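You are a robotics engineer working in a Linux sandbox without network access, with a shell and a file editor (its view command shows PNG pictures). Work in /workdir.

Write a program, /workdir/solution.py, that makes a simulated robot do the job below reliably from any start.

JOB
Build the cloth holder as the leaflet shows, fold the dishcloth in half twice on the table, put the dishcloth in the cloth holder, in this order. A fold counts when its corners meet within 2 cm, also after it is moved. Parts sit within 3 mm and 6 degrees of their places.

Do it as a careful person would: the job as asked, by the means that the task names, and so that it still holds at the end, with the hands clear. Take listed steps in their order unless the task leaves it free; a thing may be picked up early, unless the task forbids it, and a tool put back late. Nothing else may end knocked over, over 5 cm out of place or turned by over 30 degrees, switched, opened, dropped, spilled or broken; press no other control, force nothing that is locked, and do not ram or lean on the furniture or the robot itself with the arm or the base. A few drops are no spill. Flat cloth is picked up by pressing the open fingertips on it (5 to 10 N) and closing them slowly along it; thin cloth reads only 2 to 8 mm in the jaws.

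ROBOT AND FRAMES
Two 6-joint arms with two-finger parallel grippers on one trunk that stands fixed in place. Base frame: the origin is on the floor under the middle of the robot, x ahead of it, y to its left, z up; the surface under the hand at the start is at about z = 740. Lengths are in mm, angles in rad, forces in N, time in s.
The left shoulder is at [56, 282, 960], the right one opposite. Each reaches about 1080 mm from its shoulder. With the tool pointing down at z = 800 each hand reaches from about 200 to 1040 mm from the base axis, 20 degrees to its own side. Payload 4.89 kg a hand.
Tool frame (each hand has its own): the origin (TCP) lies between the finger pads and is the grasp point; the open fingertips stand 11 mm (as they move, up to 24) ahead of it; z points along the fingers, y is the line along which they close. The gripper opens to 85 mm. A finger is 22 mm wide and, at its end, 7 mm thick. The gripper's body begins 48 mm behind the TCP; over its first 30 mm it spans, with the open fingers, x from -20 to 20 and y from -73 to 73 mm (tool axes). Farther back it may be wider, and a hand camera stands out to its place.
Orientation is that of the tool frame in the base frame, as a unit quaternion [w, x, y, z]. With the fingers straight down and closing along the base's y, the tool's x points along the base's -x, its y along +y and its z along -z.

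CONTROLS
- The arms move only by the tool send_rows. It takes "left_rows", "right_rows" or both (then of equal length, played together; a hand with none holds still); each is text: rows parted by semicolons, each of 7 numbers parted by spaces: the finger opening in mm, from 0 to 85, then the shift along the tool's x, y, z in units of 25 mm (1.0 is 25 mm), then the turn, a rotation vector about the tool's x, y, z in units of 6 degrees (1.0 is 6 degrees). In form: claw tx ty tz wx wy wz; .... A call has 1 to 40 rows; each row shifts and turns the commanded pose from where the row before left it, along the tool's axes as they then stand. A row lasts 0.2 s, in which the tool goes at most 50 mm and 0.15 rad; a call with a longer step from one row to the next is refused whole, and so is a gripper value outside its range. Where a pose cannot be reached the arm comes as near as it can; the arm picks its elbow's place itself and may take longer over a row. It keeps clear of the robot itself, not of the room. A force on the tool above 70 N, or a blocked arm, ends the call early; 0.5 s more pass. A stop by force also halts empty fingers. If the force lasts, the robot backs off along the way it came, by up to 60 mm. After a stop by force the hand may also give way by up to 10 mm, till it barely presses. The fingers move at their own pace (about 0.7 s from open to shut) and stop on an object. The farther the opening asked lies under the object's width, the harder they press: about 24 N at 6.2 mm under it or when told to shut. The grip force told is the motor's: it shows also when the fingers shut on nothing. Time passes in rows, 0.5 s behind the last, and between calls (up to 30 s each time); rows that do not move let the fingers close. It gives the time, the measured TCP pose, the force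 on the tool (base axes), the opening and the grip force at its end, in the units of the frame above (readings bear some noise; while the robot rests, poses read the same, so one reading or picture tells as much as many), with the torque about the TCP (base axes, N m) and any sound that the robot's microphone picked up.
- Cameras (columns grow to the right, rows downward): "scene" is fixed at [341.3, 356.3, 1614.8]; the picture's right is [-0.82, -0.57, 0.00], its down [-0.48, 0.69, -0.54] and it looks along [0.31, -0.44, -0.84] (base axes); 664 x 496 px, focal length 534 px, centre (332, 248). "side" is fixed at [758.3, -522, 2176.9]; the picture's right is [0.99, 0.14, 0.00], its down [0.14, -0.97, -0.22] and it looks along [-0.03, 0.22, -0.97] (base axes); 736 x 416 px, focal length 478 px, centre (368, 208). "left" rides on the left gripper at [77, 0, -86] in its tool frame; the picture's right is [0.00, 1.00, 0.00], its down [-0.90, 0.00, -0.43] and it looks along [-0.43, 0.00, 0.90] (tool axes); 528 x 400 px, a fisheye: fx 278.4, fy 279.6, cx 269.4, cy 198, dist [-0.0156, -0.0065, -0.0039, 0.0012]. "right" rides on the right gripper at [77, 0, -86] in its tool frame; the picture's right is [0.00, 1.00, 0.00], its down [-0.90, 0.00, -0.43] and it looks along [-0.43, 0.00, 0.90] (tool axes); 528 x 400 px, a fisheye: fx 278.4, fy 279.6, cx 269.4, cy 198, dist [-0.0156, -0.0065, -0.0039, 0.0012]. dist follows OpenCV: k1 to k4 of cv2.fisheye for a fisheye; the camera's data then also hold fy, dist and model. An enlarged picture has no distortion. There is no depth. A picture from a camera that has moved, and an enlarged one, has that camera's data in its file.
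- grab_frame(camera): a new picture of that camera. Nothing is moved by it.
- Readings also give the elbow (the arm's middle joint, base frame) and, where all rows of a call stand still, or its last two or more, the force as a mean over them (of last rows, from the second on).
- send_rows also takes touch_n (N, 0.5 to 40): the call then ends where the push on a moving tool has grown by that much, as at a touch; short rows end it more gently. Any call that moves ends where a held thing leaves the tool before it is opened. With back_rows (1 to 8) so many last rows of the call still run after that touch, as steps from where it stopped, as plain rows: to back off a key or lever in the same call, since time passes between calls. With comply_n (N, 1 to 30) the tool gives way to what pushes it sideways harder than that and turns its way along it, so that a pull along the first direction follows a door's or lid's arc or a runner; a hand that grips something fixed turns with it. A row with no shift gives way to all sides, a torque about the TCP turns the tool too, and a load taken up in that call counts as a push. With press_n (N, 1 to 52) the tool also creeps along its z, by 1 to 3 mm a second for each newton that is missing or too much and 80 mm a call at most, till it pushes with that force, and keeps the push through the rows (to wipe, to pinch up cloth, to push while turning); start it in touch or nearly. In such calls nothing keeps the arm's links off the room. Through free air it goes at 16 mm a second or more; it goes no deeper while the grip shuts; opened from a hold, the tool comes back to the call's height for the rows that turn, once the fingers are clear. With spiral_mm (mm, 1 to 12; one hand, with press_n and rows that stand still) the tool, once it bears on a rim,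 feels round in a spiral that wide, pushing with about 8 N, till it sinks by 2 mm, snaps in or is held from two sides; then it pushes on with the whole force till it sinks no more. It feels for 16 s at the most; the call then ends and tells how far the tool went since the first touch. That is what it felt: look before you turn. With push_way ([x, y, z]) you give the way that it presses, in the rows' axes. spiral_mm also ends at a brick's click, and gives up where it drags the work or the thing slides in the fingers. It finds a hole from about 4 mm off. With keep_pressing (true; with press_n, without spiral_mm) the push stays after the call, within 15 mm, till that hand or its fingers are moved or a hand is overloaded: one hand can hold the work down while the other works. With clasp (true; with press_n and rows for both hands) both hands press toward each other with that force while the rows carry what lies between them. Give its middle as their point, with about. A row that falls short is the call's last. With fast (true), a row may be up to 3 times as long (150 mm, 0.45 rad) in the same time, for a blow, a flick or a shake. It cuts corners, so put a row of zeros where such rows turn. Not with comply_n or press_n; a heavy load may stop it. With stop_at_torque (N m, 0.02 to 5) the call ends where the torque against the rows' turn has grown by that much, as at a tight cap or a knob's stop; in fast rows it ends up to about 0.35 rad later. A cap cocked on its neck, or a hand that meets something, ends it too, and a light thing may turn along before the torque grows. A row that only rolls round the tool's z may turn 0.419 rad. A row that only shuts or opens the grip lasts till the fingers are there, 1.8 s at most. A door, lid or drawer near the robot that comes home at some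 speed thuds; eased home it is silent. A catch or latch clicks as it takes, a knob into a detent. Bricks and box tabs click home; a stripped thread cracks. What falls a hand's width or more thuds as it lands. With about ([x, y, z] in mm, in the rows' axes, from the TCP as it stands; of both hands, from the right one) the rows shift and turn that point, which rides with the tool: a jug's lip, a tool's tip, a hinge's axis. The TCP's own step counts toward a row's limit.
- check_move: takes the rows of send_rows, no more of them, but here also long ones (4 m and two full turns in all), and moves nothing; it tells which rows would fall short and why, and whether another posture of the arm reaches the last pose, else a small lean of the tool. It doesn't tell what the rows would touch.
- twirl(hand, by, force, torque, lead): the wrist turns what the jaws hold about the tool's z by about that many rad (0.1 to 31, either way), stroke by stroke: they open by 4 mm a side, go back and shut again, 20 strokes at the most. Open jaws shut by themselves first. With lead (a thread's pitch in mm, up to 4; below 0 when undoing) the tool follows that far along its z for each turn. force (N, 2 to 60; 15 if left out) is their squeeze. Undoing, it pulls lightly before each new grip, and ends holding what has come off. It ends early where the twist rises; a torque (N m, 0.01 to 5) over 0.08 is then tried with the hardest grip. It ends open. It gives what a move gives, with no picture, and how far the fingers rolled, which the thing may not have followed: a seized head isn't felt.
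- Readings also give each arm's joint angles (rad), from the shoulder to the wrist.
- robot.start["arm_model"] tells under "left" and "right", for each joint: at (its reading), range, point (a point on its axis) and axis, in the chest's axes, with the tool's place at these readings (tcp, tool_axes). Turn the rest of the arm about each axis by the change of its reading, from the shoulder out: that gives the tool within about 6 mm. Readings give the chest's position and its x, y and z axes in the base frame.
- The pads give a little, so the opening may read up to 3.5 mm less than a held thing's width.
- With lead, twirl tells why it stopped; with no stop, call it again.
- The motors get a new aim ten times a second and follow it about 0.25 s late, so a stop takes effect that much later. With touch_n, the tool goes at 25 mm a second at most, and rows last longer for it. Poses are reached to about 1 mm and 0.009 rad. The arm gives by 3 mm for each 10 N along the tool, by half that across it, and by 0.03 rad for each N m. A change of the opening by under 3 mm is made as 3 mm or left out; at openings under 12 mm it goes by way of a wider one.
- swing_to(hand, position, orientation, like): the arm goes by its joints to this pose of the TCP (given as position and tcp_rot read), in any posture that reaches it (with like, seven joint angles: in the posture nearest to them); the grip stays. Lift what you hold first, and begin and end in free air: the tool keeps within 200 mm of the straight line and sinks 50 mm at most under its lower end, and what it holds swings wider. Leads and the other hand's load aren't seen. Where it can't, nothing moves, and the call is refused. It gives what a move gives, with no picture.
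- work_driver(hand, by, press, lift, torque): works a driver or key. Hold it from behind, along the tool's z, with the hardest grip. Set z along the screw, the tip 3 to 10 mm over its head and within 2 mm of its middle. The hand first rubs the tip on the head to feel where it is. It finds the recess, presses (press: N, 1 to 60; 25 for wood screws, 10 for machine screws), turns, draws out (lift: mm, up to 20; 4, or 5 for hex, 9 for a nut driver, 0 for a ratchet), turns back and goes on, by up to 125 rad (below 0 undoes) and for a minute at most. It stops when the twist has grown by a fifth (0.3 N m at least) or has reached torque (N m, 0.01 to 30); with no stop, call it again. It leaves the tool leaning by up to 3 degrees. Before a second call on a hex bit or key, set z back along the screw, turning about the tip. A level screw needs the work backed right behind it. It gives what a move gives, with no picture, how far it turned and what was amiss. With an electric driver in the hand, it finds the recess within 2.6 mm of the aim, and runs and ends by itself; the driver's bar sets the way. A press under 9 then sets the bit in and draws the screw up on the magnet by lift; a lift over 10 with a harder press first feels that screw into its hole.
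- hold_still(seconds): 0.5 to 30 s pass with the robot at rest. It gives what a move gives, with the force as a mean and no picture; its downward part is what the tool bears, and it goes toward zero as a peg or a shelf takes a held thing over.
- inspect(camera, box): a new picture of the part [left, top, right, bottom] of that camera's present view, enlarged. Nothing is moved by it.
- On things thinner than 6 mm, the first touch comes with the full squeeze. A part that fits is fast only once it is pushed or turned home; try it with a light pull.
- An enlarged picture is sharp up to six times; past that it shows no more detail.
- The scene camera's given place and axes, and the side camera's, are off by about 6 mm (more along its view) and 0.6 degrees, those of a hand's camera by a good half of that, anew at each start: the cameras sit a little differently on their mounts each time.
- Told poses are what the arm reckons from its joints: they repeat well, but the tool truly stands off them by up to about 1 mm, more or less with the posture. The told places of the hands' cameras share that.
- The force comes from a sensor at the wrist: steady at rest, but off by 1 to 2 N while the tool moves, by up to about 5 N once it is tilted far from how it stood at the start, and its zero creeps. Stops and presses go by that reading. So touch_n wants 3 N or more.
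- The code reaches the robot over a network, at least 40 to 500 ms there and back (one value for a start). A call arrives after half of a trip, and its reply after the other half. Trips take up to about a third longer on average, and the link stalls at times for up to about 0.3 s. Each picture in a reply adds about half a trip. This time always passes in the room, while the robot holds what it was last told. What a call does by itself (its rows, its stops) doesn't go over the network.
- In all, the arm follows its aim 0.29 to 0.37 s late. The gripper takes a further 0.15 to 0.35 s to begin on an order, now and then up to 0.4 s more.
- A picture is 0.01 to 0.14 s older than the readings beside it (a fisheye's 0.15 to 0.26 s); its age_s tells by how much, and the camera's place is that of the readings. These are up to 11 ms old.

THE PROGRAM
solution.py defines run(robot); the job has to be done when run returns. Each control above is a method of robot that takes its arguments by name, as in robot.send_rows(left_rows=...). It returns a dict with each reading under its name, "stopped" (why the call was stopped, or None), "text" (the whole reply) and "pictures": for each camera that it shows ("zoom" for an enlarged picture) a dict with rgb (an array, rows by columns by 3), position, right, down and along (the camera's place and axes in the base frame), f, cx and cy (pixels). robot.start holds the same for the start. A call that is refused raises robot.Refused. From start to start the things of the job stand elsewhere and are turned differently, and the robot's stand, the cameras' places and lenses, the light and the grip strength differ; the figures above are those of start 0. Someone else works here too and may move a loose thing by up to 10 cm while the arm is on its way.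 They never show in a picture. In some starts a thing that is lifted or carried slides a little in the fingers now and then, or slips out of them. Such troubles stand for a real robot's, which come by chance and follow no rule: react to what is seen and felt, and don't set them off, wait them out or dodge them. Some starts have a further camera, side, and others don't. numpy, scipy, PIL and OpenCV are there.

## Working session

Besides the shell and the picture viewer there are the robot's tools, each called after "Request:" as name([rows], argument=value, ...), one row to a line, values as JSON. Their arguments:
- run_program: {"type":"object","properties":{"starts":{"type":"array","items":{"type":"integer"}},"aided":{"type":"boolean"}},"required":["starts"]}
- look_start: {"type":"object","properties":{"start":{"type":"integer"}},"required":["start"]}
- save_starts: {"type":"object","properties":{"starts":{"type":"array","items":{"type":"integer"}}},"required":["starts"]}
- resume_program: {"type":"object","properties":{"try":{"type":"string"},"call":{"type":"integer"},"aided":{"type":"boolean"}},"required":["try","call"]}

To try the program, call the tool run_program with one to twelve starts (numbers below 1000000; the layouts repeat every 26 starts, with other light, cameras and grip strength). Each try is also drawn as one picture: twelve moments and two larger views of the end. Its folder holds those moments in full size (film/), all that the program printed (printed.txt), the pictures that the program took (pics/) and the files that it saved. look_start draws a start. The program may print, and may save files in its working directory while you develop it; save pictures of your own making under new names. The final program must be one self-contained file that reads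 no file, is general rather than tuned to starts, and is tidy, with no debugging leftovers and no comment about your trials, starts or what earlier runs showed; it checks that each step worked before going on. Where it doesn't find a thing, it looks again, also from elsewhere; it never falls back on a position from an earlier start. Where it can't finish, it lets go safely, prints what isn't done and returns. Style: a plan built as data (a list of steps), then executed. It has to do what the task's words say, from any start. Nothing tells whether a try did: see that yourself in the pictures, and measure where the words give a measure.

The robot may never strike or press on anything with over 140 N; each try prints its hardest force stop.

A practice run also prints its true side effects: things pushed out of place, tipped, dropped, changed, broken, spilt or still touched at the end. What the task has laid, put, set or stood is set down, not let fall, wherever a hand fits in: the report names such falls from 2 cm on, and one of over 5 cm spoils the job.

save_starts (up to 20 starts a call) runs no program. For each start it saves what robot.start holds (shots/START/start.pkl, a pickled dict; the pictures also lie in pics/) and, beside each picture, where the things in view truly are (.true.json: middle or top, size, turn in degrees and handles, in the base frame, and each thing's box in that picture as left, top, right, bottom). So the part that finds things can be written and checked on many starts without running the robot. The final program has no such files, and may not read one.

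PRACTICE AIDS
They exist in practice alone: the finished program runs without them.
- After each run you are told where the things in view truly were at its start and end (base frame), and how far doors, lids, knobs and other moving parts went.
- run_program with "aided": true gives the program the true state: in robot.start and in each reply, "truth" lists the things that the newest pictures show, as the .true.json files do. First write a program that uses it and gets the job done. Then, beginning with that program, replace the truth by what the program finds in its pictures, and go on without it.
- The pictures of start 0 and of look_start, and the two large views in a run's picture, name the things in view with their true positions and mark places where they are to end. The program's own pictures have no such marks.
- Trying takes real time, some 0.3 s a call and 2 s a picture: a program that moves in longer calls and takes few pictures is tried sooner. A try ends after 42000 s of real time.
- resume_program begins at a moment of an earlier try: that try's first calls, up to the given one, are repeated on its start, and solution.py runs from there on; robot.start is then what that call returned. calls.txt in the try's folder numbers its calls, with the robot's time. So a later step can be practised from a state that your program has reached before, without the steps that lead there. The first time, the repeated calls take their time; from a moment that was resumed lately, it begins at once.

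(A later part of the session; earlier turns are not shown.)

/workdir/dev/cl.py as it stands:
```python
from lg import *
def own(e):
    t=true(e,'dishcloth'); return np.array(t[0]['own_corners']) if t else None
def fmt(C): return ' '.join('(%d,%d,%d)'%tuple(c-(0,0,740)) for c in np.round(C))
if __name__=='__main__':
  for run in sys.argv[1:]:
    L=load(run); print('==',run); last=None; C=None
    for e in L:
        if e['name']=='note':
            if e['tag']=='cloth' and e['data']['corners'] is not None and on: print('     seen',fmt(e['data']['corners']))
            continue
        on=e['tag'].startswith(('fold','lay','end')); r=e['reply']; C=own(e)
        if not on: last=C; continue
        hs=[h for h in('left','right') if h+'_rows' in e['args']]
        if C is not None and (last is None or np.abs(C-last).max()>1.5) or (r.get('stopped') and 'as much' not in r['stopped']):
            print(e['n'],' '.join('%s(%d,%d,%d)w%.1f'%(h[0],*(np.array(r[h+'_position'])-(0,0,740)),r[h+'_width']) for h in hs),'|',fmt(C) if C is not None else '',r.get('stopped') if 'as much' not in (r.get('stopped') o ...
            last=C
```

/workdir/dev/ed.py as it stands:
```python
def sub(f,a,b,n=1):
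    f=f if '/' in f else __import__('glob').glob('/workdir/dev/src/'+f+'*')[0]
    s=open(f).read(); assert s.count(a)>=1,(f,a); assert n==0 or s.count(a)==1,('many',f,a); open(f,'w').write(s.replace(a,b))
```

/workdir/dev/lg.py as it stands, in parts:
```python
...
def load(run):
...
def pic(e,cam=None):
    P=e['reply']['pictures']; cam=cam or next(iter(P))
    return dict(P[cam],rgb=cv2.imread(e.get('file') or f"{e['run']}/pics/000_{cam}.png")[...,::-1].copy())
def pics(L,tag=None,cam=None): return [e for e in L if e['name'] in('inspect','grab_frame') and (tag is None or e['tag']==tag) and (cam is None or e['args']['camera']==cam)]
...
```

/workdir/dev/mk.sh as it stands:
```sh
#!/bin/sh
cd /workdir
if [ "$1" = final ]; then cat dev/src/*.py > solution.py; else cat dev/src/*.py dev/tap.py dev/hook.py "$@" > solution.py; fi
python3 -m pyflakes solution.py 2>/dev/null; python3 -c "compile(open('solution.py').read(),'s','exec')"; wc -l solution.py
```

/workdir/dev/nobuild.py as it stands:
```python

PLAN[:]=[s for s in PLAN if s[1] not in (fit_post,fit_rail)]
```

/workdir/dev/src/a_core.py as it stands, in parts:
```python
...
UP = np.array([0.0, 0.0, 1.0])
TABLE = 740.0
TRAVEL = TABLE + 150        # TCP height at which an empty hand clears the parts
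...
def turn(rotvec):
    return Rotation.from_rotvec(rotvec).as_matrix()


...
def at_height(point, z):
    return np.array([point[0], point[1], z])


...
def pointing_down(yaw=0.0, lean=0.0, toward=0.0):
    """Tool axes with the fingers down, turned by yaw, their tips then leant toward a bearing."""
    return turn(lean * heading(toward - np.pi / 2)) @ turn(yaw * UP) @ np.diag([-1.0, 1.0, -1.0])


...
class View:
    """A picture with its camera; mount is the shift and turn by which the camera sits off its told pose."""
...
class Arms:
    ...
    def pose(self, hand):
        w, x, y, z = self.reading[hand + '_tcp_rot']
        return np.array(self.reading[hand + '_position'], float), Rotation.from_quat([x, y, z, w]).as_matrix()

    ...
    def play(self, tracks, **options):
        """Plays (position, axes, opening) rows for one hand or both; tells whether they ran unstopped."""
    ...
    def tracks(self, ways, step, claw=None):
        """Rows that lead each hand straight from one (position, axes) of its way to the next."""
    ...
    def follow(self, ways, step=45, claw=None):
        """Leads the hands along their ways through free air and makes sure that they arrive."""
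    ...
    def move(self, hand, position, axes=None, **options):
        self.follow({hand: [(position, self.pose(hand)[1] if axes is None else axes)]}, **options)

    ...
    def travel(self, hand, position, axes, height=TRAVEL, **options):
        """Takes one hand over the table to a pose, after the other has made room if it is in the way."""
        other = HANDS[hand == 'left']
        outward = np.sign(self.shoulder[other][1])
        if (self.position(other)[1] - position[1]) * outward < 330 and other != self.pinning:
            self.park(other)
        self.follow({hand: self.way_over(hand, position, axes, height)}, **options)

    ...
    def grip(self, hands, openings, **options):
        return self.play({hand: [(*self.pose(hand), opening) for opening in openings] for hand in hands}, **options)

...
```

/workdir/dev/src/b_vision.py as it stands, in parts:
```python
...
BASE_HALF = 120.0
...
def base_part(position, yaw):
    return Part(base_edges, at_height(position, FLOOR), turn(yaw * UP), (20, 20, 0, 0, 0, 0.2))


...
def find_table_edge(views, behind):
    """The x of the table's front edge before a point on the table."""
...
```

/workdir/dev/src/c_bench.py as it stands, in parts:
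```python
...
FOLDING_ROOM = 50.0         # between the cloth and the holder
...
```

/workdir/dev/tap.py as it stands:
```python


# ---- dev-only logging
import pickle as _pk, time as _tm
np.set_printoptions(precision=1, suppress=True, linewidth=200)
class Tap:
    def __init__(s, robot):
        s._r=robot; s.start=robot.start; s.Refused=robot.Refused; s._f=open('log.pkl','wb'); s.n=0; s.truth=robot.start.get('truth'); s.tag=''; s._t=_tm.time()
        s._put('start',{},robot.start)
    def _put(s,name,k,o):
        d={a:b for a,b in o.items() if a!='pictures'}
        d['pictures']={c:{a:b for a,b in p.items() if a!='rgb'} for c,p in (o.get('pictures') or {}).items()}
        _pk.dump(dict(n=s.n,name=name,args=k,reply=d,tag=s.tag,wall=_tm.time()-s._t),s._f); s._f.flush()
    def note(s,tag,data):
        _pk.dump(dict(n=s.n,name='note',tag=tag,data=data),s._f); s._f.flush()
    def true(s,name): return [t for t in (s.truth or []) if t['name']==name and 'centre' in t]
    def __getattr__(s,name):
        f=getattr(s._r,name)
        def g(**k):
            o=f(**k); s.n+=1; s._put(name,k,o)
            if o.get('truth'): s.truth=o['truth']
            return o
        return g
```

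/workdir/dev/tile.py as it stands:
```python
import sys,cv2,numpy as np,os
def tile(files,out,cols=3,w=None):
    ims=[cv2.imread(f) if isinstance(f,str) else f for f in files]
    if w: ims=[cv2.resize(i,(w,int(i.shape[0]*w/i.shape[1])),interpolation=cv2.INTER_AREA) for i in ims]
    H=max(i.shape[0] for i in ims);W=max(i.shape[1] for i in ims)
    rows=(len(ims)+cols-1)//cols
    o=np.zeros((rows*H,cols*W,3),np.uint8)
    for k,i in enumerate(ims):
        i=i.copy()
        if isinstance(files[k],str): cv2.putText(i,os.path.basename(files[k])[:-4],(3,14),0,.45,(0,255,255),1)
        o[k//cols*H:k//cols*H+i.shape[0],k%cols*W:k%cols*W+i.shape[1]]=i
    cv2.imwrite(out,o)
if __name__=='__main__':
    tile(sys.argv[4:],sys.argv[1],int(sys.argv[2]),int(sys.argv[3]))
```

```bash
cd /workdir/dev; cat v.py | head -40; python3 - <<'EOF'
from lg import *
import glob,pickle
exec(''.join(open(f).read() for f in sorted(glob.glob('src/*.py'))))
for run in sorted(glob.glob('/workdir/runs/02[4-9]_*')):
    try: L=load(run)
    except Exception as x: continue
    S=[pickle.loads(e['data']) for e in L if e['name']=='note' and e['tag']=='state']
    if not S or not pics(L,'find the things'): continue
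    st=S[-1]
    e0=[t for t in L[0]['reply']['truth'] if t['name']=='table'][0]['top']
    V=lambda e: View(pic(e),st['mount'][e['args']['camera']],st['white'][e['args']['camera']])
    sv=[V(e) for e in pics(L,'find the things')[-2:]]
    a=find_table_edge(sv,np.array([e0[0]-190,e0[1],745.]))
    o=[]
    for tag in ('fold the dishcloth in half','fold it in half again','lay it into the holder'):
        for e in pics(L,tag,'right'):
            b=find_table_edge([V(e)],np.array([e0[0]-300,e0[1],745.])); o.append(None if b is None else round(b-e0[0]+400,1))
    print(run[-12:],e0[0]-400,round(st['edge']-e0[0]+400,1),a and round(a-e0[0]+400,1),o)
EOF
```

```text
import sys,glob; sys.path.insert(0,'/workdir/dev')
from lg import *
from tile import tile
for f in sorted(glob.glob('/workdir/dev/src/*.py')): exec(compile(open(f).read(),f,'exec'))
import time
def draw(v,parts,k=2):
    im=cv2.resize(np.clip(v.rgb,0,255).astype(np.uint8)[...,::-1],None,fx=k,fy=k)
    for p in parts:
        e=p.edges((v.eye-p.position)@p.axes); u,w=v.pixels(v.local(p.position+e[:,:3]@p.axes.T))
        for a,b in zip(u,w):
            if abs(a)<5000 and abs(b)<5000: cv2.circle(im,(int(a*k),int(b*k)),1,(0,0,255),-1)
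    return im
def nearest(e,name,P): return min(true(e,name),key=lambda t:np.linalg.norm(t['centre']-P))
s/024_start2 395.0 6.0 -2.0 [np.float64(1.0), np.float64(0.0), np.float64(-1.0), np.float64(0.0), np.float64(0.0), np.float64(0.0)]
/024_start29 395.0 -1.9 -1.0 []
/024_start40 445.0 -1.7 -2.0 []
/024_start43 595.0 -0.7 -1.0 [np.float64(2.0), np.float64(1.0), np.float64(0.0), np.float64(1.0), np.float64(1.0), np.float64(1.0)]
/024_start44 445.0 3.4 -2.0 [np.float64(2.0), np.float64(0.0), np.float64(0.0), np.float64(1.0), np.float64(0.0), np.float64(0.0)]
/024_start48 595.0 -0.1 -1.0 []
/026_start20 395.0 -3.9 -1.0 []
/026_start21 495.0 6.9 -1.0 []
s/026_start3 395.0 -3.0 -1.0 []
/026_start33 545.0 0.8 0.0 []
/026_start35 545.0 -5.5 -2.0 []
/026_start46 395.0 0.2 -1.0 []
/029_start52 545.0 -2.2 -2.0 [np.float64(2.0), np.float64(0.0), np.float64(-1.0), np.float64(-1.0), np.float64(0.0), np.float64(0.0), np.float64(0.0)]
/029_start53 495.0 2.2 -2.0 [np.float64(2.0), np.float64(1.0), np.float64(1.0), np.float64(0.0), np.float64(1.0), np.float64(1.0), np.float64(-1.0)]
/029_start55 395.0 -3.3 -1.0 [np.float64(1.0), np.float64(0.0), np.float64(-1.0), np.float64(-1.0), np.float64(0.0), np.float64(0.0), None]
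/029_start56 395.0 9.5 0.0 [np.float64(0.0), np.float64(1.0), np.float64(0.0), np.float64(0.0), np.float64(0.0), np.float64(0.0), np.float64(0.0)]
/029_start57 445.0 0.8 1.0 [np.float64(2.0), np.float64(1.0), np.float64(0.0), np.float64(0.0), np.float64(0.0), np.float64(1.0), np.float64(0.0)]
/029_start58 445.0 1.8 0.0 [np.float64(1.0), np.float64(2.0), np.float64(2.0), np.float64(1.0), np.float64(1.0), np.float64(2.0), np.float64(1.0), np.float64(0.0)]
/029_start59 545.0 1.9 -3.0 [np.float64(4.0), np.float64(0.0), np.float64(0.0), np.float64(-1.0), np.float64(0.0), np.float64(0.0), None]
/029_start60 445.0 2.0 -1.0 [np.float64(2.0), np.float64(1.0), np.float64(0.0), np.float64(0.0), np.float64(1.0), np.float64(1.0), np.float64(0.0)]
```

```bash
cd /workdir/dev; python3 - <<'EOF'
from ed import sub
sub('e_',"OVERHANG = 22.0 ","OVERHANG = 19.0 ")
sub('e_',"""    arms.travel('left', grasp + (-25, 0, 10), axes, claw=70, step=25)
    arms.move('left', grasp, step=15)
    arms.grip(['left'], [35, 0])
""","""    arms.travel('left', grasp + (-17, 0, -12), axes, claw=80, step=25)
    arms.move('left', grasp + (7, 0, -12), step=10)
    arms.grip(['left'], [66])
    arms.move('left', grasp, step=5)
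    arms.grip(['left'], [35, 0])
""")
sub('c_',"""FOLDING_ROOM = 50.0         # between the cloth and the holder
""","""FOLDING_ROOM = 50.0         # between the cloth and the holder
NEAREST_HOME = 610.0        # the least x of the holder at which a slanting hand can back out of it
""")
sub('c_',"""    return base_part((bench.edge + BASE_HALF + 35, cloth_side + FOLDING_ROOM + BASE_HALF), 0)""",
"""    return base_part((max(bench.edge + BASE_HALF + 35, NEAREST_HOME), cloth_side + FOLDING_ROOM + BASE_HALF), 0)""")
sub('c_',"""    \"\"\"Looks at the cloth's top layer from above.\"\"\"""","""    \"\"\"Looks from above at the cloth's top layer and at the table's edge before it.\"\"\"""")
sub('c_',"""            bench.cloth = sheet
            return view
""","""            bench.cloth = sheet
            edge = find_table_edge([view], np.array([bench.edge + 25, sheet.middle[1], TABLE]))
            if edge is not None and abs(edge - bench.edge) < 15:
                bench.edge = edge
            return
""")
sub('a_',"""        \"\"\"Lifts an open hand off whatever it bears on.\"\"\"
        position, axes = self.pose(hand)
        way = {hand: [(at_height(position, TRAVEL), axes)]}
        if position[2] < TRAVEL - 5 and not self.play(self.tracks(way, 20)):
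            self.follow(way, step=20)
""","""        \"\"\"Lifts an open hand off whatever it bears on; if the arm gets no farther, the hand turns upright.\"\"\"
        position, axes = self.pose(hand)
        for goal_axes in (axes, axes, turn(np.cross(UP, axes[:, 2])) @ axes):
            if self.position(hand)[2] < TRAVEL - 5:
                self.play(self.tracks({hand: [(at_height(position, TRAVEL), goal_axes)]}, 20))
""")
EOF
grep -n "locate_cloth" src/*.py; python3 - <<'EOF'
exec(open('/workdir/dev/src/a_core.py').read())
a=pointing_down(-np.pi/2,np.pi/4); print(a[:,2], (turn(np.cross(UP,a[:,2]))@a)[:,2])
EOF
python3 lg.py 029_start56 60 100 a | cut -c1-220
```

```text
src/c_bench.py:142:        locate_cloth(bench)
src/c_bench.py:184:def locate_cloth(bench):
src/e_cloth.py:38:        locate_cloth(bench)
src/e_cloth.py:92:    locate_cloth(bench)
src/e_cloth.py:114:        locate_cloth(bench)
[ 7.07106781e-01  4.32978028e-17 -7.07106781e-01] [ 7.82114250e-02  4.78906857e-18 -9.96936795e-01]
60 calibrate the righ send 125.7 r[567.3 308.8 931.3] w85.1 F[ 0.5 -0.9  1.3] | 
61 calibrate the righ insp None  | 
62 set the back left  send 131.8 r[ 432.6 -693.6  964.9] w85.1 F[ 0.7 -0.7 -0.2] | 
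63 set the back left  send 132.6 r[ 430.6 -692.3  959.6] w85.1 F[ 1.3 -0.2  0.1] | 
64 set the back left  send 135.9 l[ 591.8  291.4 1043.9] w52.9 F[ 0.1 -0.2 -0.1] | 
65 set the back left  insp None  | 
66 set the back left  send 139.7 r[ 630.3 -338.5 1042. ] w85.1 F[ 0.1 -0.8 -0.3] | 
67 set the back left  insp None  | 
68 set the back left  send 144.0 r[ 429.5 -693.2  958.9] w85.1 F[ 0.8 -0.5  0.2] | 
69 set the back left  send 148.3 l[ 516.2 -254.5  873.3] w40.7 F[ 0.2 -0.1  0.1] | 
70 set the back left  insp None  | 
71 set the back left  send 149.4 l[ 506.3 -253.4  846.6] w40.7 F[ 0.  -0.3  0. ] | 
72 set the back left  send 152.3 l[ 506.1 -253.2  793. ] w40.7 F[ 0.  -0.3  0. ] | 
73 set the back left  send 154.1 l[ 506.1 -253.4  793. ] w14.1 F[ 0.1 -0.9  0.2] | post[505, -254, 784] y-90.0 t0 
74 set the back left  send 159.4 l[669.4 398.5 838.5] w14.1 F[ 0.1 -0.7 -0.3] | post[669, 398, 830] y-106.0 t0 
75 set the back left  send 160.3 l[667.3 399.  835.1] w14.1 F[ 0.2 -0.4  0. ] | post[667, 399, 827] y-106.0 t0 
76 set the back left  insp None  | 
77 set the back left  send 161.5 l[655.7 399.3 819.2] w14.1 F[ 0.2 -0.2  0.2] | post[655, 399, 811] y-105.0 t0 
78 set the back left  send 163.3 l[655.6 399.7 807. ] w14.1 F[ 1.1 -1.3 -0.8] | holder[554, 292, 754] y-88.0 t0 post[655, 399, 799] y-105.0 t0 {'stopped': "stopped in row 6 (left hand): the force on the tool changed by a
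79 set the back left  send 175.4 l[645.7 397.8 795.6] w13.7 F[ 4.1 -8.3  9.4] | holder[546, 288, 754] y-87.0 t0 post[645, 397, 788] y-101.0 t1 {'the left tool went since the first touch': [-9.8, -1.8, -0.8]}
80 set the back left  send 177.3 l[645.5 398.1 795.6] w40.3 F[ 0.1 -0.2  0.2] | post[645, 397, 788] y-101.0 t0 
81 set the back left  send 179.0 l[666.6 400.4 875.2] w40.3 F[-0.3 -0.4 -0.2] | 
82 set the back left  insp None  | 
83 set the back left  send 180.1 l[666.3 400.6 889.8] w40.3 F[ 0.1  0.  -0.3] | 
84 set the back left  send 182.3 l[ 584.8  293.2 1044.3] w40.3 F[ 0.1 -0.3 -0.3] | 
85 set the back left  insp None  | 
86 set the back left  send 184.4 l[ 578.1  289.8 1041.7] w40.3 F[ 0.5 -0.3  0.3] | 
87 set the back left  insp None  | 
88 set the back left  send 187.9 l[656.8 398.3 878.9] w40.3 F[-0.1 -0.4  0.1] | 
89 set the back left  insp None  | 
90 set the front left send 190.4 l[ 577.6  288.7 1045.1] w40.3 F[ 0.1 -0.2 -0.1] | 
91 set the front left insp None  | 
92 set the front left send 192.3 l[ 577.7  290.6 1041. ] w40.3 F[ 0.  -0.4  0.2] | 
93 set the front left insp None  | 
94 set the front left send 197.5 r[ 630.6 -339.6 1042.2] w85.1 F[ 0.6 -0.8  0. ] | 
95 set the front left insp None  | 
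96 set the front left send 202.7 r[ 429.6 -692.   958.9] w85.1 F[ 0.6 -0.3 -0.1] | 
97 set the front left send 206.7 l[ 576.8 -256.   878.6] w40.3 F[-0.3 -0.3 -0.3] | 
98 set the front left insp None  | 
99 set the front left send 207.7 l[ 566.4 -252.8  846. ] w40.3 F[ 0.2 -0.6  0.1] | 
100 set the front left send 210.6 l[ 565.1 -254.6  794. ] w40.3 F[-0.2 -0.2 -0.1] | 
```

```bash
cd /workdir/dev; python3 - <<'EOF'
from ed import sub
sub('d_',"""    for radius in (4, 8):
        if arms.position(hand)[2] > seat[2] + 9:
            arms.grip([hand], [0] * 3, press_n=10, spiral_mm=radius, push_way=list(-axes[2]))
""","""    for feeling in ({}, {'spiral_mm': 4}, {'spiral_mm': 8}):
        if arms.position(hand)[2] > seat[2] + 9:
            arms.grip([hand], [0] * 5, press_n=10, push_way=list(-axes[2]), **feeling)
""")
EOF
cd ..; dev/mk.sh dev/nobuild.py
```

```text
1461 solution.py
```

Request:
run_program(starts=[53,55], aided=true)

```text
start 53: the program ran to its end; ended at 299 s after 118 calls; force stops 0; side effects: none; picture: runs/030_start53/film.png
truly, at the start (base frame, mm): cloth holder middle [753.0, 256.0, 754.0], turned -85.0 degrees; corner post middle [588.0, -252.0, 784.0], turned -92.0 degrees; corner post middle [648.0, -254.0, 784.0], turned -92.0 degrees; corner post middle [708.0, -256.0, 784.0], turned -92.0 degrees; corner post middle [768.0, -258.0, 784.0], turned -92.0 degrees; holder rail middle [672.0, -425.0, 757.0], turned -92.0 degrees; holder rail middle [674.0, -370.0, 757.0], turned -92.0 degrees; holder rail middle [676.0, -315.0, 757.0], turned -92.0 degrees; dishcloth middle [706.0, -31.0, 743.0], its own corners [[551.0, 127.0, 743.0], [548.0, -175.0, 745.0], [852.0, -183.0, 743.0], [854.0, 119.0, 743.0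]], 100% lying open; table top [895.0, -40.0, 740.0], turned 90.0 degrees; cloth holder top [753.0, 256.0, 754.0], turned -85.0 degrees; rail board middle [675.0, -340.0, 750.0], turned -92.0 degrees; red t-shirt middle [795.0, 666.0, 742.0], its own corners (two of the hem, then the upper outer ends) [[628.0, 435.0, 742.0], [961.0, 435.0, 742.0], [1047.0, 781.0, 743.0], [543.0, 781.0, 743.0]], the middle of its top edge [795.0, 869.0, 742.0], 100% lying open
truly, at the end (base frame, mm): cloth holder middle [658.0, 290.0, 754.0], turned -87.0 degrees; corner post middle [588.0, -252.0, 784.0], turned -92.0 degrees; corner post middle [648.0, -254.0, 784.0], turned -92.0 degrees; corner post middle [708.0, -256.0, 784.0], turned -92.0 degrees; corner post middle [768.0, -258.0, 784.0], turned -92.0 degrees; holder rail middle [672.0, -425.0, 757.0], turned -92.0 degrees; holder rail middle [674.0, -370.0, 757.0], turned -92.0 degrees; holder rail middle [676.0, -315.0, 757.0], turned -92.0 degrees; dishcloth middle [650.0, 288.0, 768.0], its own corners [[578.0, 220.0, 775.0], [581.0, 222.0, 757.0], [580.0, 213.0, 763.0], [585.0, 207.0, 766.0]], 26% lying open; table top [895.0, -40.0, 740.0], turned 90.0 degrees; cloth holder top [658.0, 290.0, 754.0], turned -87.0 degrees; red t-shirt middle [795.0, 667.0, 742.0], its own corners (two of the hem, then the upper outer ends) [[629.0, 435.0, 742.0], [960.0, 434.0, 742.0], [1047.0, 781.0, 743.0], [543.0, 781.0, 743.0]], the middle of its top edge [795.0, 869.0, 742.0], 100% lying open
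wall 568

start 55: the program ran to its end; ended at 298 s after 106 calls; force stops 0; side effects: none; picture: runs/030_start55/film.png
truly, at the start (base frame, mm): cloth holder middle [562.0, 319.0, 754.0], turned -105.0 degrees; corner post middle [482.0, -218.0, 784.0], turned -88.0 degrees; corner post middle [542.0, -216.0, 784.0], turned -88.0 degrees; corner post middle [602.0, -213.0, 784.0], turned -88.0 degrees; corner post middle [661.0, -211.0, 784.0], turned -88.0 degrees; holder rail middle [578.0, -384.0, 757.0], turned -88.0 degrees; holder rail middle [576.0, -329.0, 757.0], turned -88.0 degrees; holder rail middle [570.0, -259.0, 757.0], turned 86.0 degrees; dishcloth middle [606.0, 19.0, 743.0], its own corners [[451.0, 177.0, 743.0], [448.0, -125.0, 745.0], [752.0, -133.0, 743.0], [754.0, 169.0, 743.0]], 100% lying open; table top [795.0, 10.0, 740.0], turned 90.0 degrees; cloth holder top [562.0, 319.0, 754.0], turned -105.0 degrees; rail board middle [575.0, -299.0, 750.0], turned -88.0 degrees; cloth holder leaflet middle [923.0, 28.0, 873.0], turned -87.0 degrees; red t-shirt middle [695.0, 716.0, 742.0], its own corners (two of the hem, then the upper outer ends) [[528.0, 485.0, 742.0], [861.0, 485.0, 742.0], [947.0, 831.0, 743.0], [443.0, 831.0, 743.0]], the middle of its top edge [695.0, 919.0, 742.0], 100% lying open
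truly, at the end (base frame, mm): cloth holder middle [608.0, 341.0, 754.0], turned -92.0 degrees; corner post middle [482.0, -218.0, 784.0], turned -88.0 degrees; corner post middle [542.0, -216.0, 784.0], turned -88.0 degrees; corner post middle [602.0, -213.0, 784.0], turned -88.0 degrees; corner post middle [661.0, -211.0, 784.0], turned -88.0 degrees; holder rail middle [578.0, -384.0, 757.0], turned -88.0 degrees; holder rail middle [576.0, -329.0, 757.0], turned -88.0 degrees; holder rail middle [570.0, -259.0, 757.0], turned 86.0 degrees; dishcloth middle [585.0, 337.0, 767.0], its own corners [[522.0, 274.0, 775.0], [508.0, 278.0, 757.0], [504.0, 268.0, 761.0], [507.0, 268.0, 767.0]], 28% lying open; table top [795.0, 10.0, 740.0], turned 90.0 degrees; cloth holder top [608.0, 341.0, 754.0], turned -92.0 degrees; red t-shirt middle [695.0, 716.0, 742.0], its own corners (two of the hem, then the upper outer ends) [[528.0, 485.0, 742.0], [861.0, 485.0, 742.0], [947.0, 831.0, 743.0], [443.0, 831.0, 743.0]], the middle of its top edge [695.0, 919.0, 742.0], 100% lying open
wall 636
```

```bash
cd /workdir/dev; cat > lay.py <<'EOF'
from lg import *
from cl import *
for run in sys.argv[1:]:
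    L=load(run)
    E=[t for t in L[0]['reply']['truth'] if t['name']=='table'][0]['top'][0]-400
    print('==',run,'edge',E)
    for e in L:
        if e['name']=='note' or not e['tag'].startswith('lay'): continue
        if 'left_rows' in e['args']:
            p,A=pose(e,'left')
            if A[2,2]>-0.95:
                print(e['n'],p-(E,0,740),'lean',round(np.degrees(np.arccos(-A[2,2]))),'w',e['reply']['left_width'],fmt(own(e)-(E,0,0)), e['reply']['left_wrist_force'],e['reply']['stopped'] or '')
EOF
python3 lay.py 030_start53 030_start55
```

```text
== 030_start53 edge 495.0
106 [-20.7 -44.   12.3] lean 45 w 80.6 (-17,-99,21) (-23,-102,-3) (-23,-106,6) (-18,-110,11) [0.8, -4.6, 3.0] 
107 [  1.4 -44.5  14.9] lean 45 w 80.6 (-17,-99,21) (-23,-102,-3) (-23,-106,6) (-18,-110,11) [0.6, -4.6, 2.0] 
108 [  1.3 -44.5  15. ] lean 45 w 65.5 (-17,-99,21) (-23,-102,-3) (-23,-106,6) (-18,-110,11) [0.5, -4.7, 2.3] 
109 [ -5.8 -44.3  26.4] lean 45 w 65.5 (-17,-99,21) (-23,-102,-3) (-23,-106,6) (-18,-110,11) [1.3, -4.3, 2.0] 
110 [ -6.3 -44.9  28.4] lean 45 w 10.1 (-14,-97,30) (-23,-94,9) (-22,-102,16) (-18,-107,18) [-1.1, -4.6, 5.9] 
111 [218.8 277.7 218.4] lean 45 w 9.7 (216,225,224) (193,240,195) (197,228,198) (202,219,201) [0.6, -4.7, 2.1] 
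112 [ 96.1 273.   46.2] lean 45 w 9.7 (90,221,49) (87,224,21) (87,214,32) (90,209,35) [0.2, -4.1, 4.4] 
113 [110.5 273.5  60.5] lean 45 w 50.8 (89,221,50) (86,223,22) (87,213,32) (91,209,35) [-0.2, -4.6, 2.1] 
114 [ 60.3 271.3  91.8] lean 45 w 50.4 (83,220,35) (86,222,17) (85,213,23) (90,207,26) [1.1, -4.7, 2.3] 
== 030_start55 edge 395.0
94 [-25.1   9.1  16.3] lean 45 w 80.5 (-19,-47,21) (-25,-46,-22) (-31,-52,-15) (-30,-51,-7) [3.2, -0.3, 2.0] 
95 [ 0.8  8.1 15.6] lean 45 w 80.5 (-19,-47,22) (-23,-45,-24) (-30,-52,-16) (-29,-50,-8) [3.0, -0.5, 1.3] 
96 [ 0.7  8.1 15.5] lean 45 w 66.5 (-18,-48,24) (-17,-44,-26) (-27,-51,-17) (-27,-49,-8) [2.9, -0.5, 1.4] 
97 [-6.5  8.2 26.8] lean 45 w 66.5 (-17,-47,24) (-28,-41,-19) (-34,-50,-9) (-32,-48,-2) [3.0, -0.3, 1.4] 
98 [-6.   8.2 28.1] lean 45 w 11.9 (3,-40,54) (-20,-28,-5) (-31,-37,3) (-29,-41,12) [3.8, 0.0, 4.9] 
99 [268.3 324.3 217.9] lean 45 w 11.9 (276,274,242) (254,287,185) (244,277,194) (246,273,203) [2.9, -0.4, 1.4] 
100 [145.5 328.7  46.7] lean 45 w 11.9 (153,279,72) (131,292,17) (121,282,24) (122,278,32) [3.6, -0.2, 2.6] 
101 [159.5 328.5  60.3] lean 45 w 50.8 (138,276,60) (125,292,22) (118,282,26) (120,281,37) [2.8, -0.4, 1.3] 
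102 [109.  329.7  92.2] lean 45 w 50.8 (127,274,35) (113,278,17) (109,268,21) (112,268,27) [3.3, -0.2, 1.5] 
```

View /workdir/runs/030_start55/film.png

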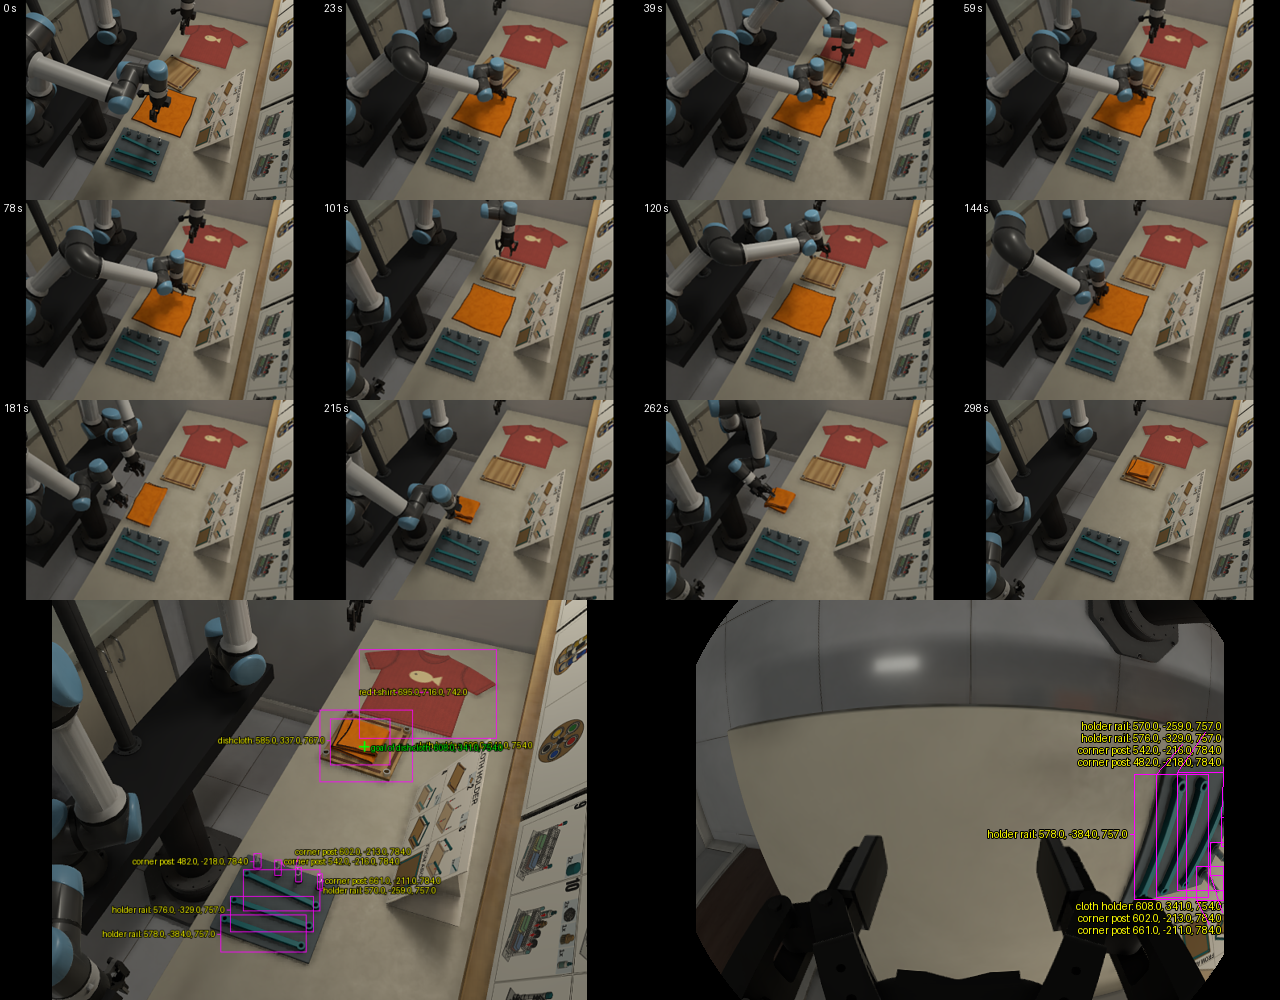

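```bash
cd /workdir/dev; python3 cl.py 030_start55 | head -24; for s in 029_start52 029_start55 029_start57 029_start58 029_start59 029_start60 030_start53; do python3 cl.py $s | grep -v " l(.*w[0-9.]* |" | tail -n +2 | tail -13 | grep -v seen; echo; done
```

```text
== 030_start55
     seen (454,181,5) (446,-124,5) (755,-133,5) (753,173,5)
57 r(442,19,19)w70.3 | (403,172,3) (400,-130,5) (703,-138,3) (706,162,3) 
     seen (399,172,5) (397,-132,5) (705,-138,5) (708,165,5)
63 l(688,139,28)w8.8 r(687,-112,26)w7.7 | (424,174,3) (418,-128,5) (691,-132,3) (692,156,1) 
64 l(436,140,38)w4.9 r(452,-112,39)w3.8 | (425,175,3) (418,-128,5) (466,-133,21) (455,154,16) 
65 l(436,139,38)w30.1 r(452,-112,39)w30.1 | (425,174,3) (418,-128,5) (483,-129,17) (463,154,22) 
66 l(384,140,104)w30.1 r(398,-111,103)w30.1 | (425,174,3) (418,-128,3) (418,-135,12) (406,157,12) 
     seen (405,160,14) (418,-134,14) (573,-141,14) (565,166,14)
     seen (405,159,14) (417,-135,14) (574,-141,14) (565,166,14)
74 r(477,145,29)w6.3 | (435,163,12) (416,-108,3) (416,-115,12) (411,153,34) 
75 r(482,-76,45)w6.3 | (436,-60,36) (416,-107,3) (416,-113,12) (429,-111,28) 
76 r(482,-75,45)w35.3 | (437,-95,42) (416,-105,3) (416,-112,11) (424,-112,19) 
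77 r(485,-128,112)w35.3 | (438,-106,25) (415,-105,3) (415,-112,8) (419,-112,14) 
     seen (426,41,25) (435,-106,25) (575,-95,25) (565,41,25)
     seen (425,42,25) (435,-106,25) (575,-96,25) (564,42,25)
87 r(446,27,30)w70.3 | (377,-47,23) (369,-46,-21) (364,-52,-13) (364,-51,-5) 
89 r(484,29,235)w70.3 | (376,-47,21) (370,-46,-22) (364,-52,-15) (365,-51,-7) 
     seen (377,101,25) (373,-46,25) (517,-44,25) (513,93,25)
95 l(395,8,15)w80.5 | (376,-47,22) (372,-45,-24) (365,-52,-16) (366,-50,-8) 
96 l(395,8,15)w66.5 | (377,-48,24) (378,-44,-26) (368,-51,-17) (368,-49,-8) 
97 l(388,8,26)w66.5 | (378,-47,24) (367,-41,-19) (361,-50,-9) (363,-48,-2) 
98 l(389,8,28)w11.9 | (398,-40,54) (375,-28,-5) (364,-37,3) (366,-41,12) 
99 l(663,324,217)w11.9 | (671,274,242) (649,287,185) (639,277,194) (641,273,203) 
320 r(634,-9,29)w8.5 | (584,23,22) (562,-266,4) (565,-271,15) (570,11,33) 
321 r(634,-234,45)w6.8 | (570,-212,41) (562,-266,4) (565,-271,12) (572,-268,35) 
322 r(634,-234,45)w34.7 | (569,-222,51) (562,-266,4) (565,-271,12) (569,-271,24) 
323 r(635,-285,112)w34.7 | (572,-267,23) (562,-266,3) (565,-271,9) (566,-272,14) 
333 r(591,-134,29)w70.7 | (524,-212,21) (518,-210,-7) (519,-216,1) (521,-217,8) 
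335 r(632,-133,235)w70.0 | (522,-211,17) (518,-210,-9) (519,-216,-1) (520,-217,6) 

196 r(436,17,19)w70.0 | (394,170,3) (395,-132,5) (699,-136,3) (698,164,3) 
213 r(480,143,29)w10.5 | (431,175,25) (411,-112,4) (413,-117,15) (424,167,42) 
214 r(480,-79,46)w8.0 | (430,-42,53) (411,-112,4) (413,-117,14) (426,-96,66) 
215 r(480,-79,46)w34.6 | (418,-59,55) (411,-112,4) (412,-117,12) (417,-119,25) 
216 r(482,-132,112)w34.6 | (417,-108,22) (411,-112,3) (412,-117,9) (414,-120,14) 
226 r(439,25,31)w70.0 | (372,-49,16) (370,-53,-7) (369,-59,0) (370,-61,6) 
228 r(480,24,235)w70.0 | (371,-49,15) (370,-53,-9) (369,-59,-1) (370,-61,5) 

233 r(532,42,30)w10.8 | (482,75,20) (464,-214,3) (466,-218,13) (477,63,31) 
234 r(534,-179,46)w8.8 | (478,-145,45) (465,-214,4) (467,-218,10) (479,-203,49) 
235 r(534,-179,46)w34.8 | (472,-161,54) (465,-214,4) (467,-218,10) (473,-217,25) 
236 r(536,-231,112)w34.8 | (472,-210,22) (465,-214,3) (466,-218,8) (470,-218,14) 
246 r(494,-77,31)w71.2 | (427,-151,21) (421,-155,-4) (421,-159,4) (425,-160,11) 
248 r(535,-76,236)w70.8 | (425,-151,19) (422,-154,-6) (421,-159,2) (425,-159,9) 

271 r(533,46,29)w6.5 | (485,74,21) (467,-211,4) (471,-216,16) (470,62,33) 
272 r(539,-177,46)w6.0 | (478,-161,42) (468,-210,4) (471,-216,13) (479,-210,35) 
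273 r(539,-177,47)w35.2 | (481,-206,35) (468,-210,4) (470,-215,13) (477,-214,26) 
274 r(541,-229,111)w35.2 | (481,-210,22) (467,-210,3) (470,-215,10) (475,-216,15) 
284 r(495,-74,30)w70.8 | (428,-150,21) (418,-149,-8) (418,-155,2) (424,-155,9) 
286 r(536,-70,235)w70.3 | (426,-149,19) (418,-148,-9) (417,-154,1) (423,-155,8) 

252 r(592,22,20)w70.5 | (552,175,3) (549,-127,5) (852,-134,3) (852,166,3) 
269 r(635,147,29)w10.7 | (593,181,21) (564,-109,4) (566,-112,12) (579,173,32) 
270 r(634,-76,46)w9.3 | (579,-44,47) (565,-109,4) (566,-113,11) (579,-89,53) 
271 r(634,-76,46)w35.7 | (573,-100,32) (564,-109,4) (566,-113,10) (571,-108,23) 
272 r(635,-129,112)w35.1 | (572,-102,23) (564,-109,3) (565,-113,9) (569,-109,14) 
282 r(594,28,31)w70.8 | (524,-42,20) (520,-49,-7) (519,-53,2) (523,-49,9) 

237 r(534,45,30)w10.1 | (485,74,23) (465,-212,3) (467,-217,14) (479,65,41) 
238 r(535,-178,46)w6.7 | (474,-163,42) (466,-211,4) (467,-217,12) (480,-215,33) 
239 r(535,-178,45)w34.7 | (477,-206,32) (466,-211,3) (467,-216,11) (478,-220,18) 
240 r(537,-232,112)w34.7 | (476,-209,23) (466,-211,3) (466,-216,10) (474,-220,14) 
250 r(494,-75,30)w70.3 | (426,-151,19) (419,-153,-7) (418,-159,2) (425,-162,9) 
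252 r(534,-71,235)w70.0 | (425,-150,19) (419,-153,-9) (418,-158,1) (424,-162,8) 

69 r(541,-35,20)w70.9 | (498,117,3) (500,-185,5) (804,-187,3) (801,113,3) 
86 r(586,90,29)w10.1 | (535,122,23) (517,-166,4) (520,-170,16) (532,106,50) 
87 r(588,-131,46)w6.8 | (524,-109,38) (518,-165,4) (520,-168,13) (532,-169,30) 
88 r(588,-131,46)w35.3 | (522,-114,48) (518,-165,4) (520,-168,12) (529,-173,19) 
89 r(590,-183,112)w35.3 | (526,-162,22) (517,-165,3) (519,-169,11) (525,-173,14) 
99 r(547,-24,31)w70.6 | (479,-99,22) (472,-103,-2) (472,-106,7) (478,-110,12) 
```

```bash
cd /workdir/dev; cat > fs.py <<'EOF'
from lg import *
from cl import own
import glob
A=[]
for run in sorted(sum((glob.glob('/workdir/runs/'+a+'_*') for a in sys.argv[1:]),[])):
    try: L=load(run)
    except Exception: continue
    R=[e for e in L if e['name']!='note']
    def first(tag):
        for e in R:
            if e['tag'].startswith(tag) and own(e) is not None: return own(e)
    a,b,c=first('fold it'),first('lay it'),first('take the')
    if a is None or b is None or c is None: continue
    row=np.hstack([(a[3]-a[0])[:2],(a[2]-a[1])[:2],(b[[0,2,3]]-b[1])[:,:2].ravel(),(c[[0,2,3]]-c[1])[:,:2].ravel()])
    d=lambda C:max(np.hypot(*(p-q)[:2]) for p in C for q in C)
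    A.append(row); print(run[-13:].ljust(13),'f1 L(%3d,%3d) R(%3d,%3d) | f2 C0(%3d,%3d) C2(%3d,%3d) C3(%3d,%3d) | end (%3d,%3d) (%3d,%3d) (%3d,%3d)'%tuple(row),'max %.0f %.0f'%(d(b),d(c)))
print(np.mean(A,0)); print(np.std(A,0))
EOF
python3 fs.py '02[4-9]' 030
```

```text
s/029_start52 f1 L( -4,-13) R(  3, -6) | f2 C0( 10, -1) C2(  3, -5) C3(  4, -6) | end (-12,  2) ( -2, -7) ( -9, -8) max 10 13
s/029_start53 f1 L( -6,-15) R(  6, -8) | f2 C0( 14, -1) C2(  4, -8) C3(  7, -7) | end (-36,-12) (-38,-18) (-35,-20) max 14 42
s/029_start56 f1 L( -5,-10) R( -2, -3) | f2 C0(  6,  8) C2( -2, -3) C3(  4,  2) | end ( -9,  9) ( -3, -6) ( -4,  0) max 14 16
s/029_start57 f1 L( -2,-11) R(  2, -4) | f2 C0(  7,  4) C2(  1, -4) C3(  5, -4) | end ( -3,  3) (  0, -6) (  2, -9) max 10 13
s/029_start58 f1 L( -5,-13) R(  4, -5) | f2 C0( 14,  0) C2(  3, -5) C3(  8, -6) | end ( -3,  0) ( -3, -7) ( -1, -9) max 14 9
s/029_start59 f1 L( -3,-10) R(  1, -3) | f2 C0(  8,  7) C2(  1, -4) C3(  5,  0) | end ( -5,  6) ( -2, -6) ( -2, -3) max 13 12
s/029_start60 f1 L( -5,-12) R(  2, -5) | f2 C0( 10,  2) C2(  0, -5) C3(  8, -9) | end (  0,  2) ( -3, -7) (  2,-11) max 12 13
s/030_start53 f1 L( -3,-11) R(  4, -3) | f2 C0(  9,  3) C2(  2, -4) C3(  8, -8) | end ( -3, -2) ( -1, -9) (  4,-15) max 11 16
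s/030_start55 f1 L(-19,-17) R(  0, -7) | f2 C0( 23, -1) C2(  0, -7) C3(  4, -7) | end ( 14, -4) ( -4,-10) ( -1,-10) max 24 19
[ -5.8 -12.4   2.2  -4.9  11.2   2.3   1.3  -5.    5.9  -5.   -6.3   0.4  -6.2  -8.4  -4.9  -9.4]
[ 4.8  2.2  2.2  1.7  4.9  3.3  1.8  1.5  1.7  3.5 12.5  5.7 11.3  3.6 11.2  5.6]
```

```bash
cd /workdir/dev; python3 - <<'EOF'
from ed import sub
sub('e_',"(51, -32, 17)","(55, -31, 17)")
sub('e_',"(68, 20, 17)","(66, 23, 17)")
sub('e_',"(68, 70, 16)","(65, 68, 16)")
EOF
cd ..; dev/mk.sh
```

```text
1459 solution.py
```

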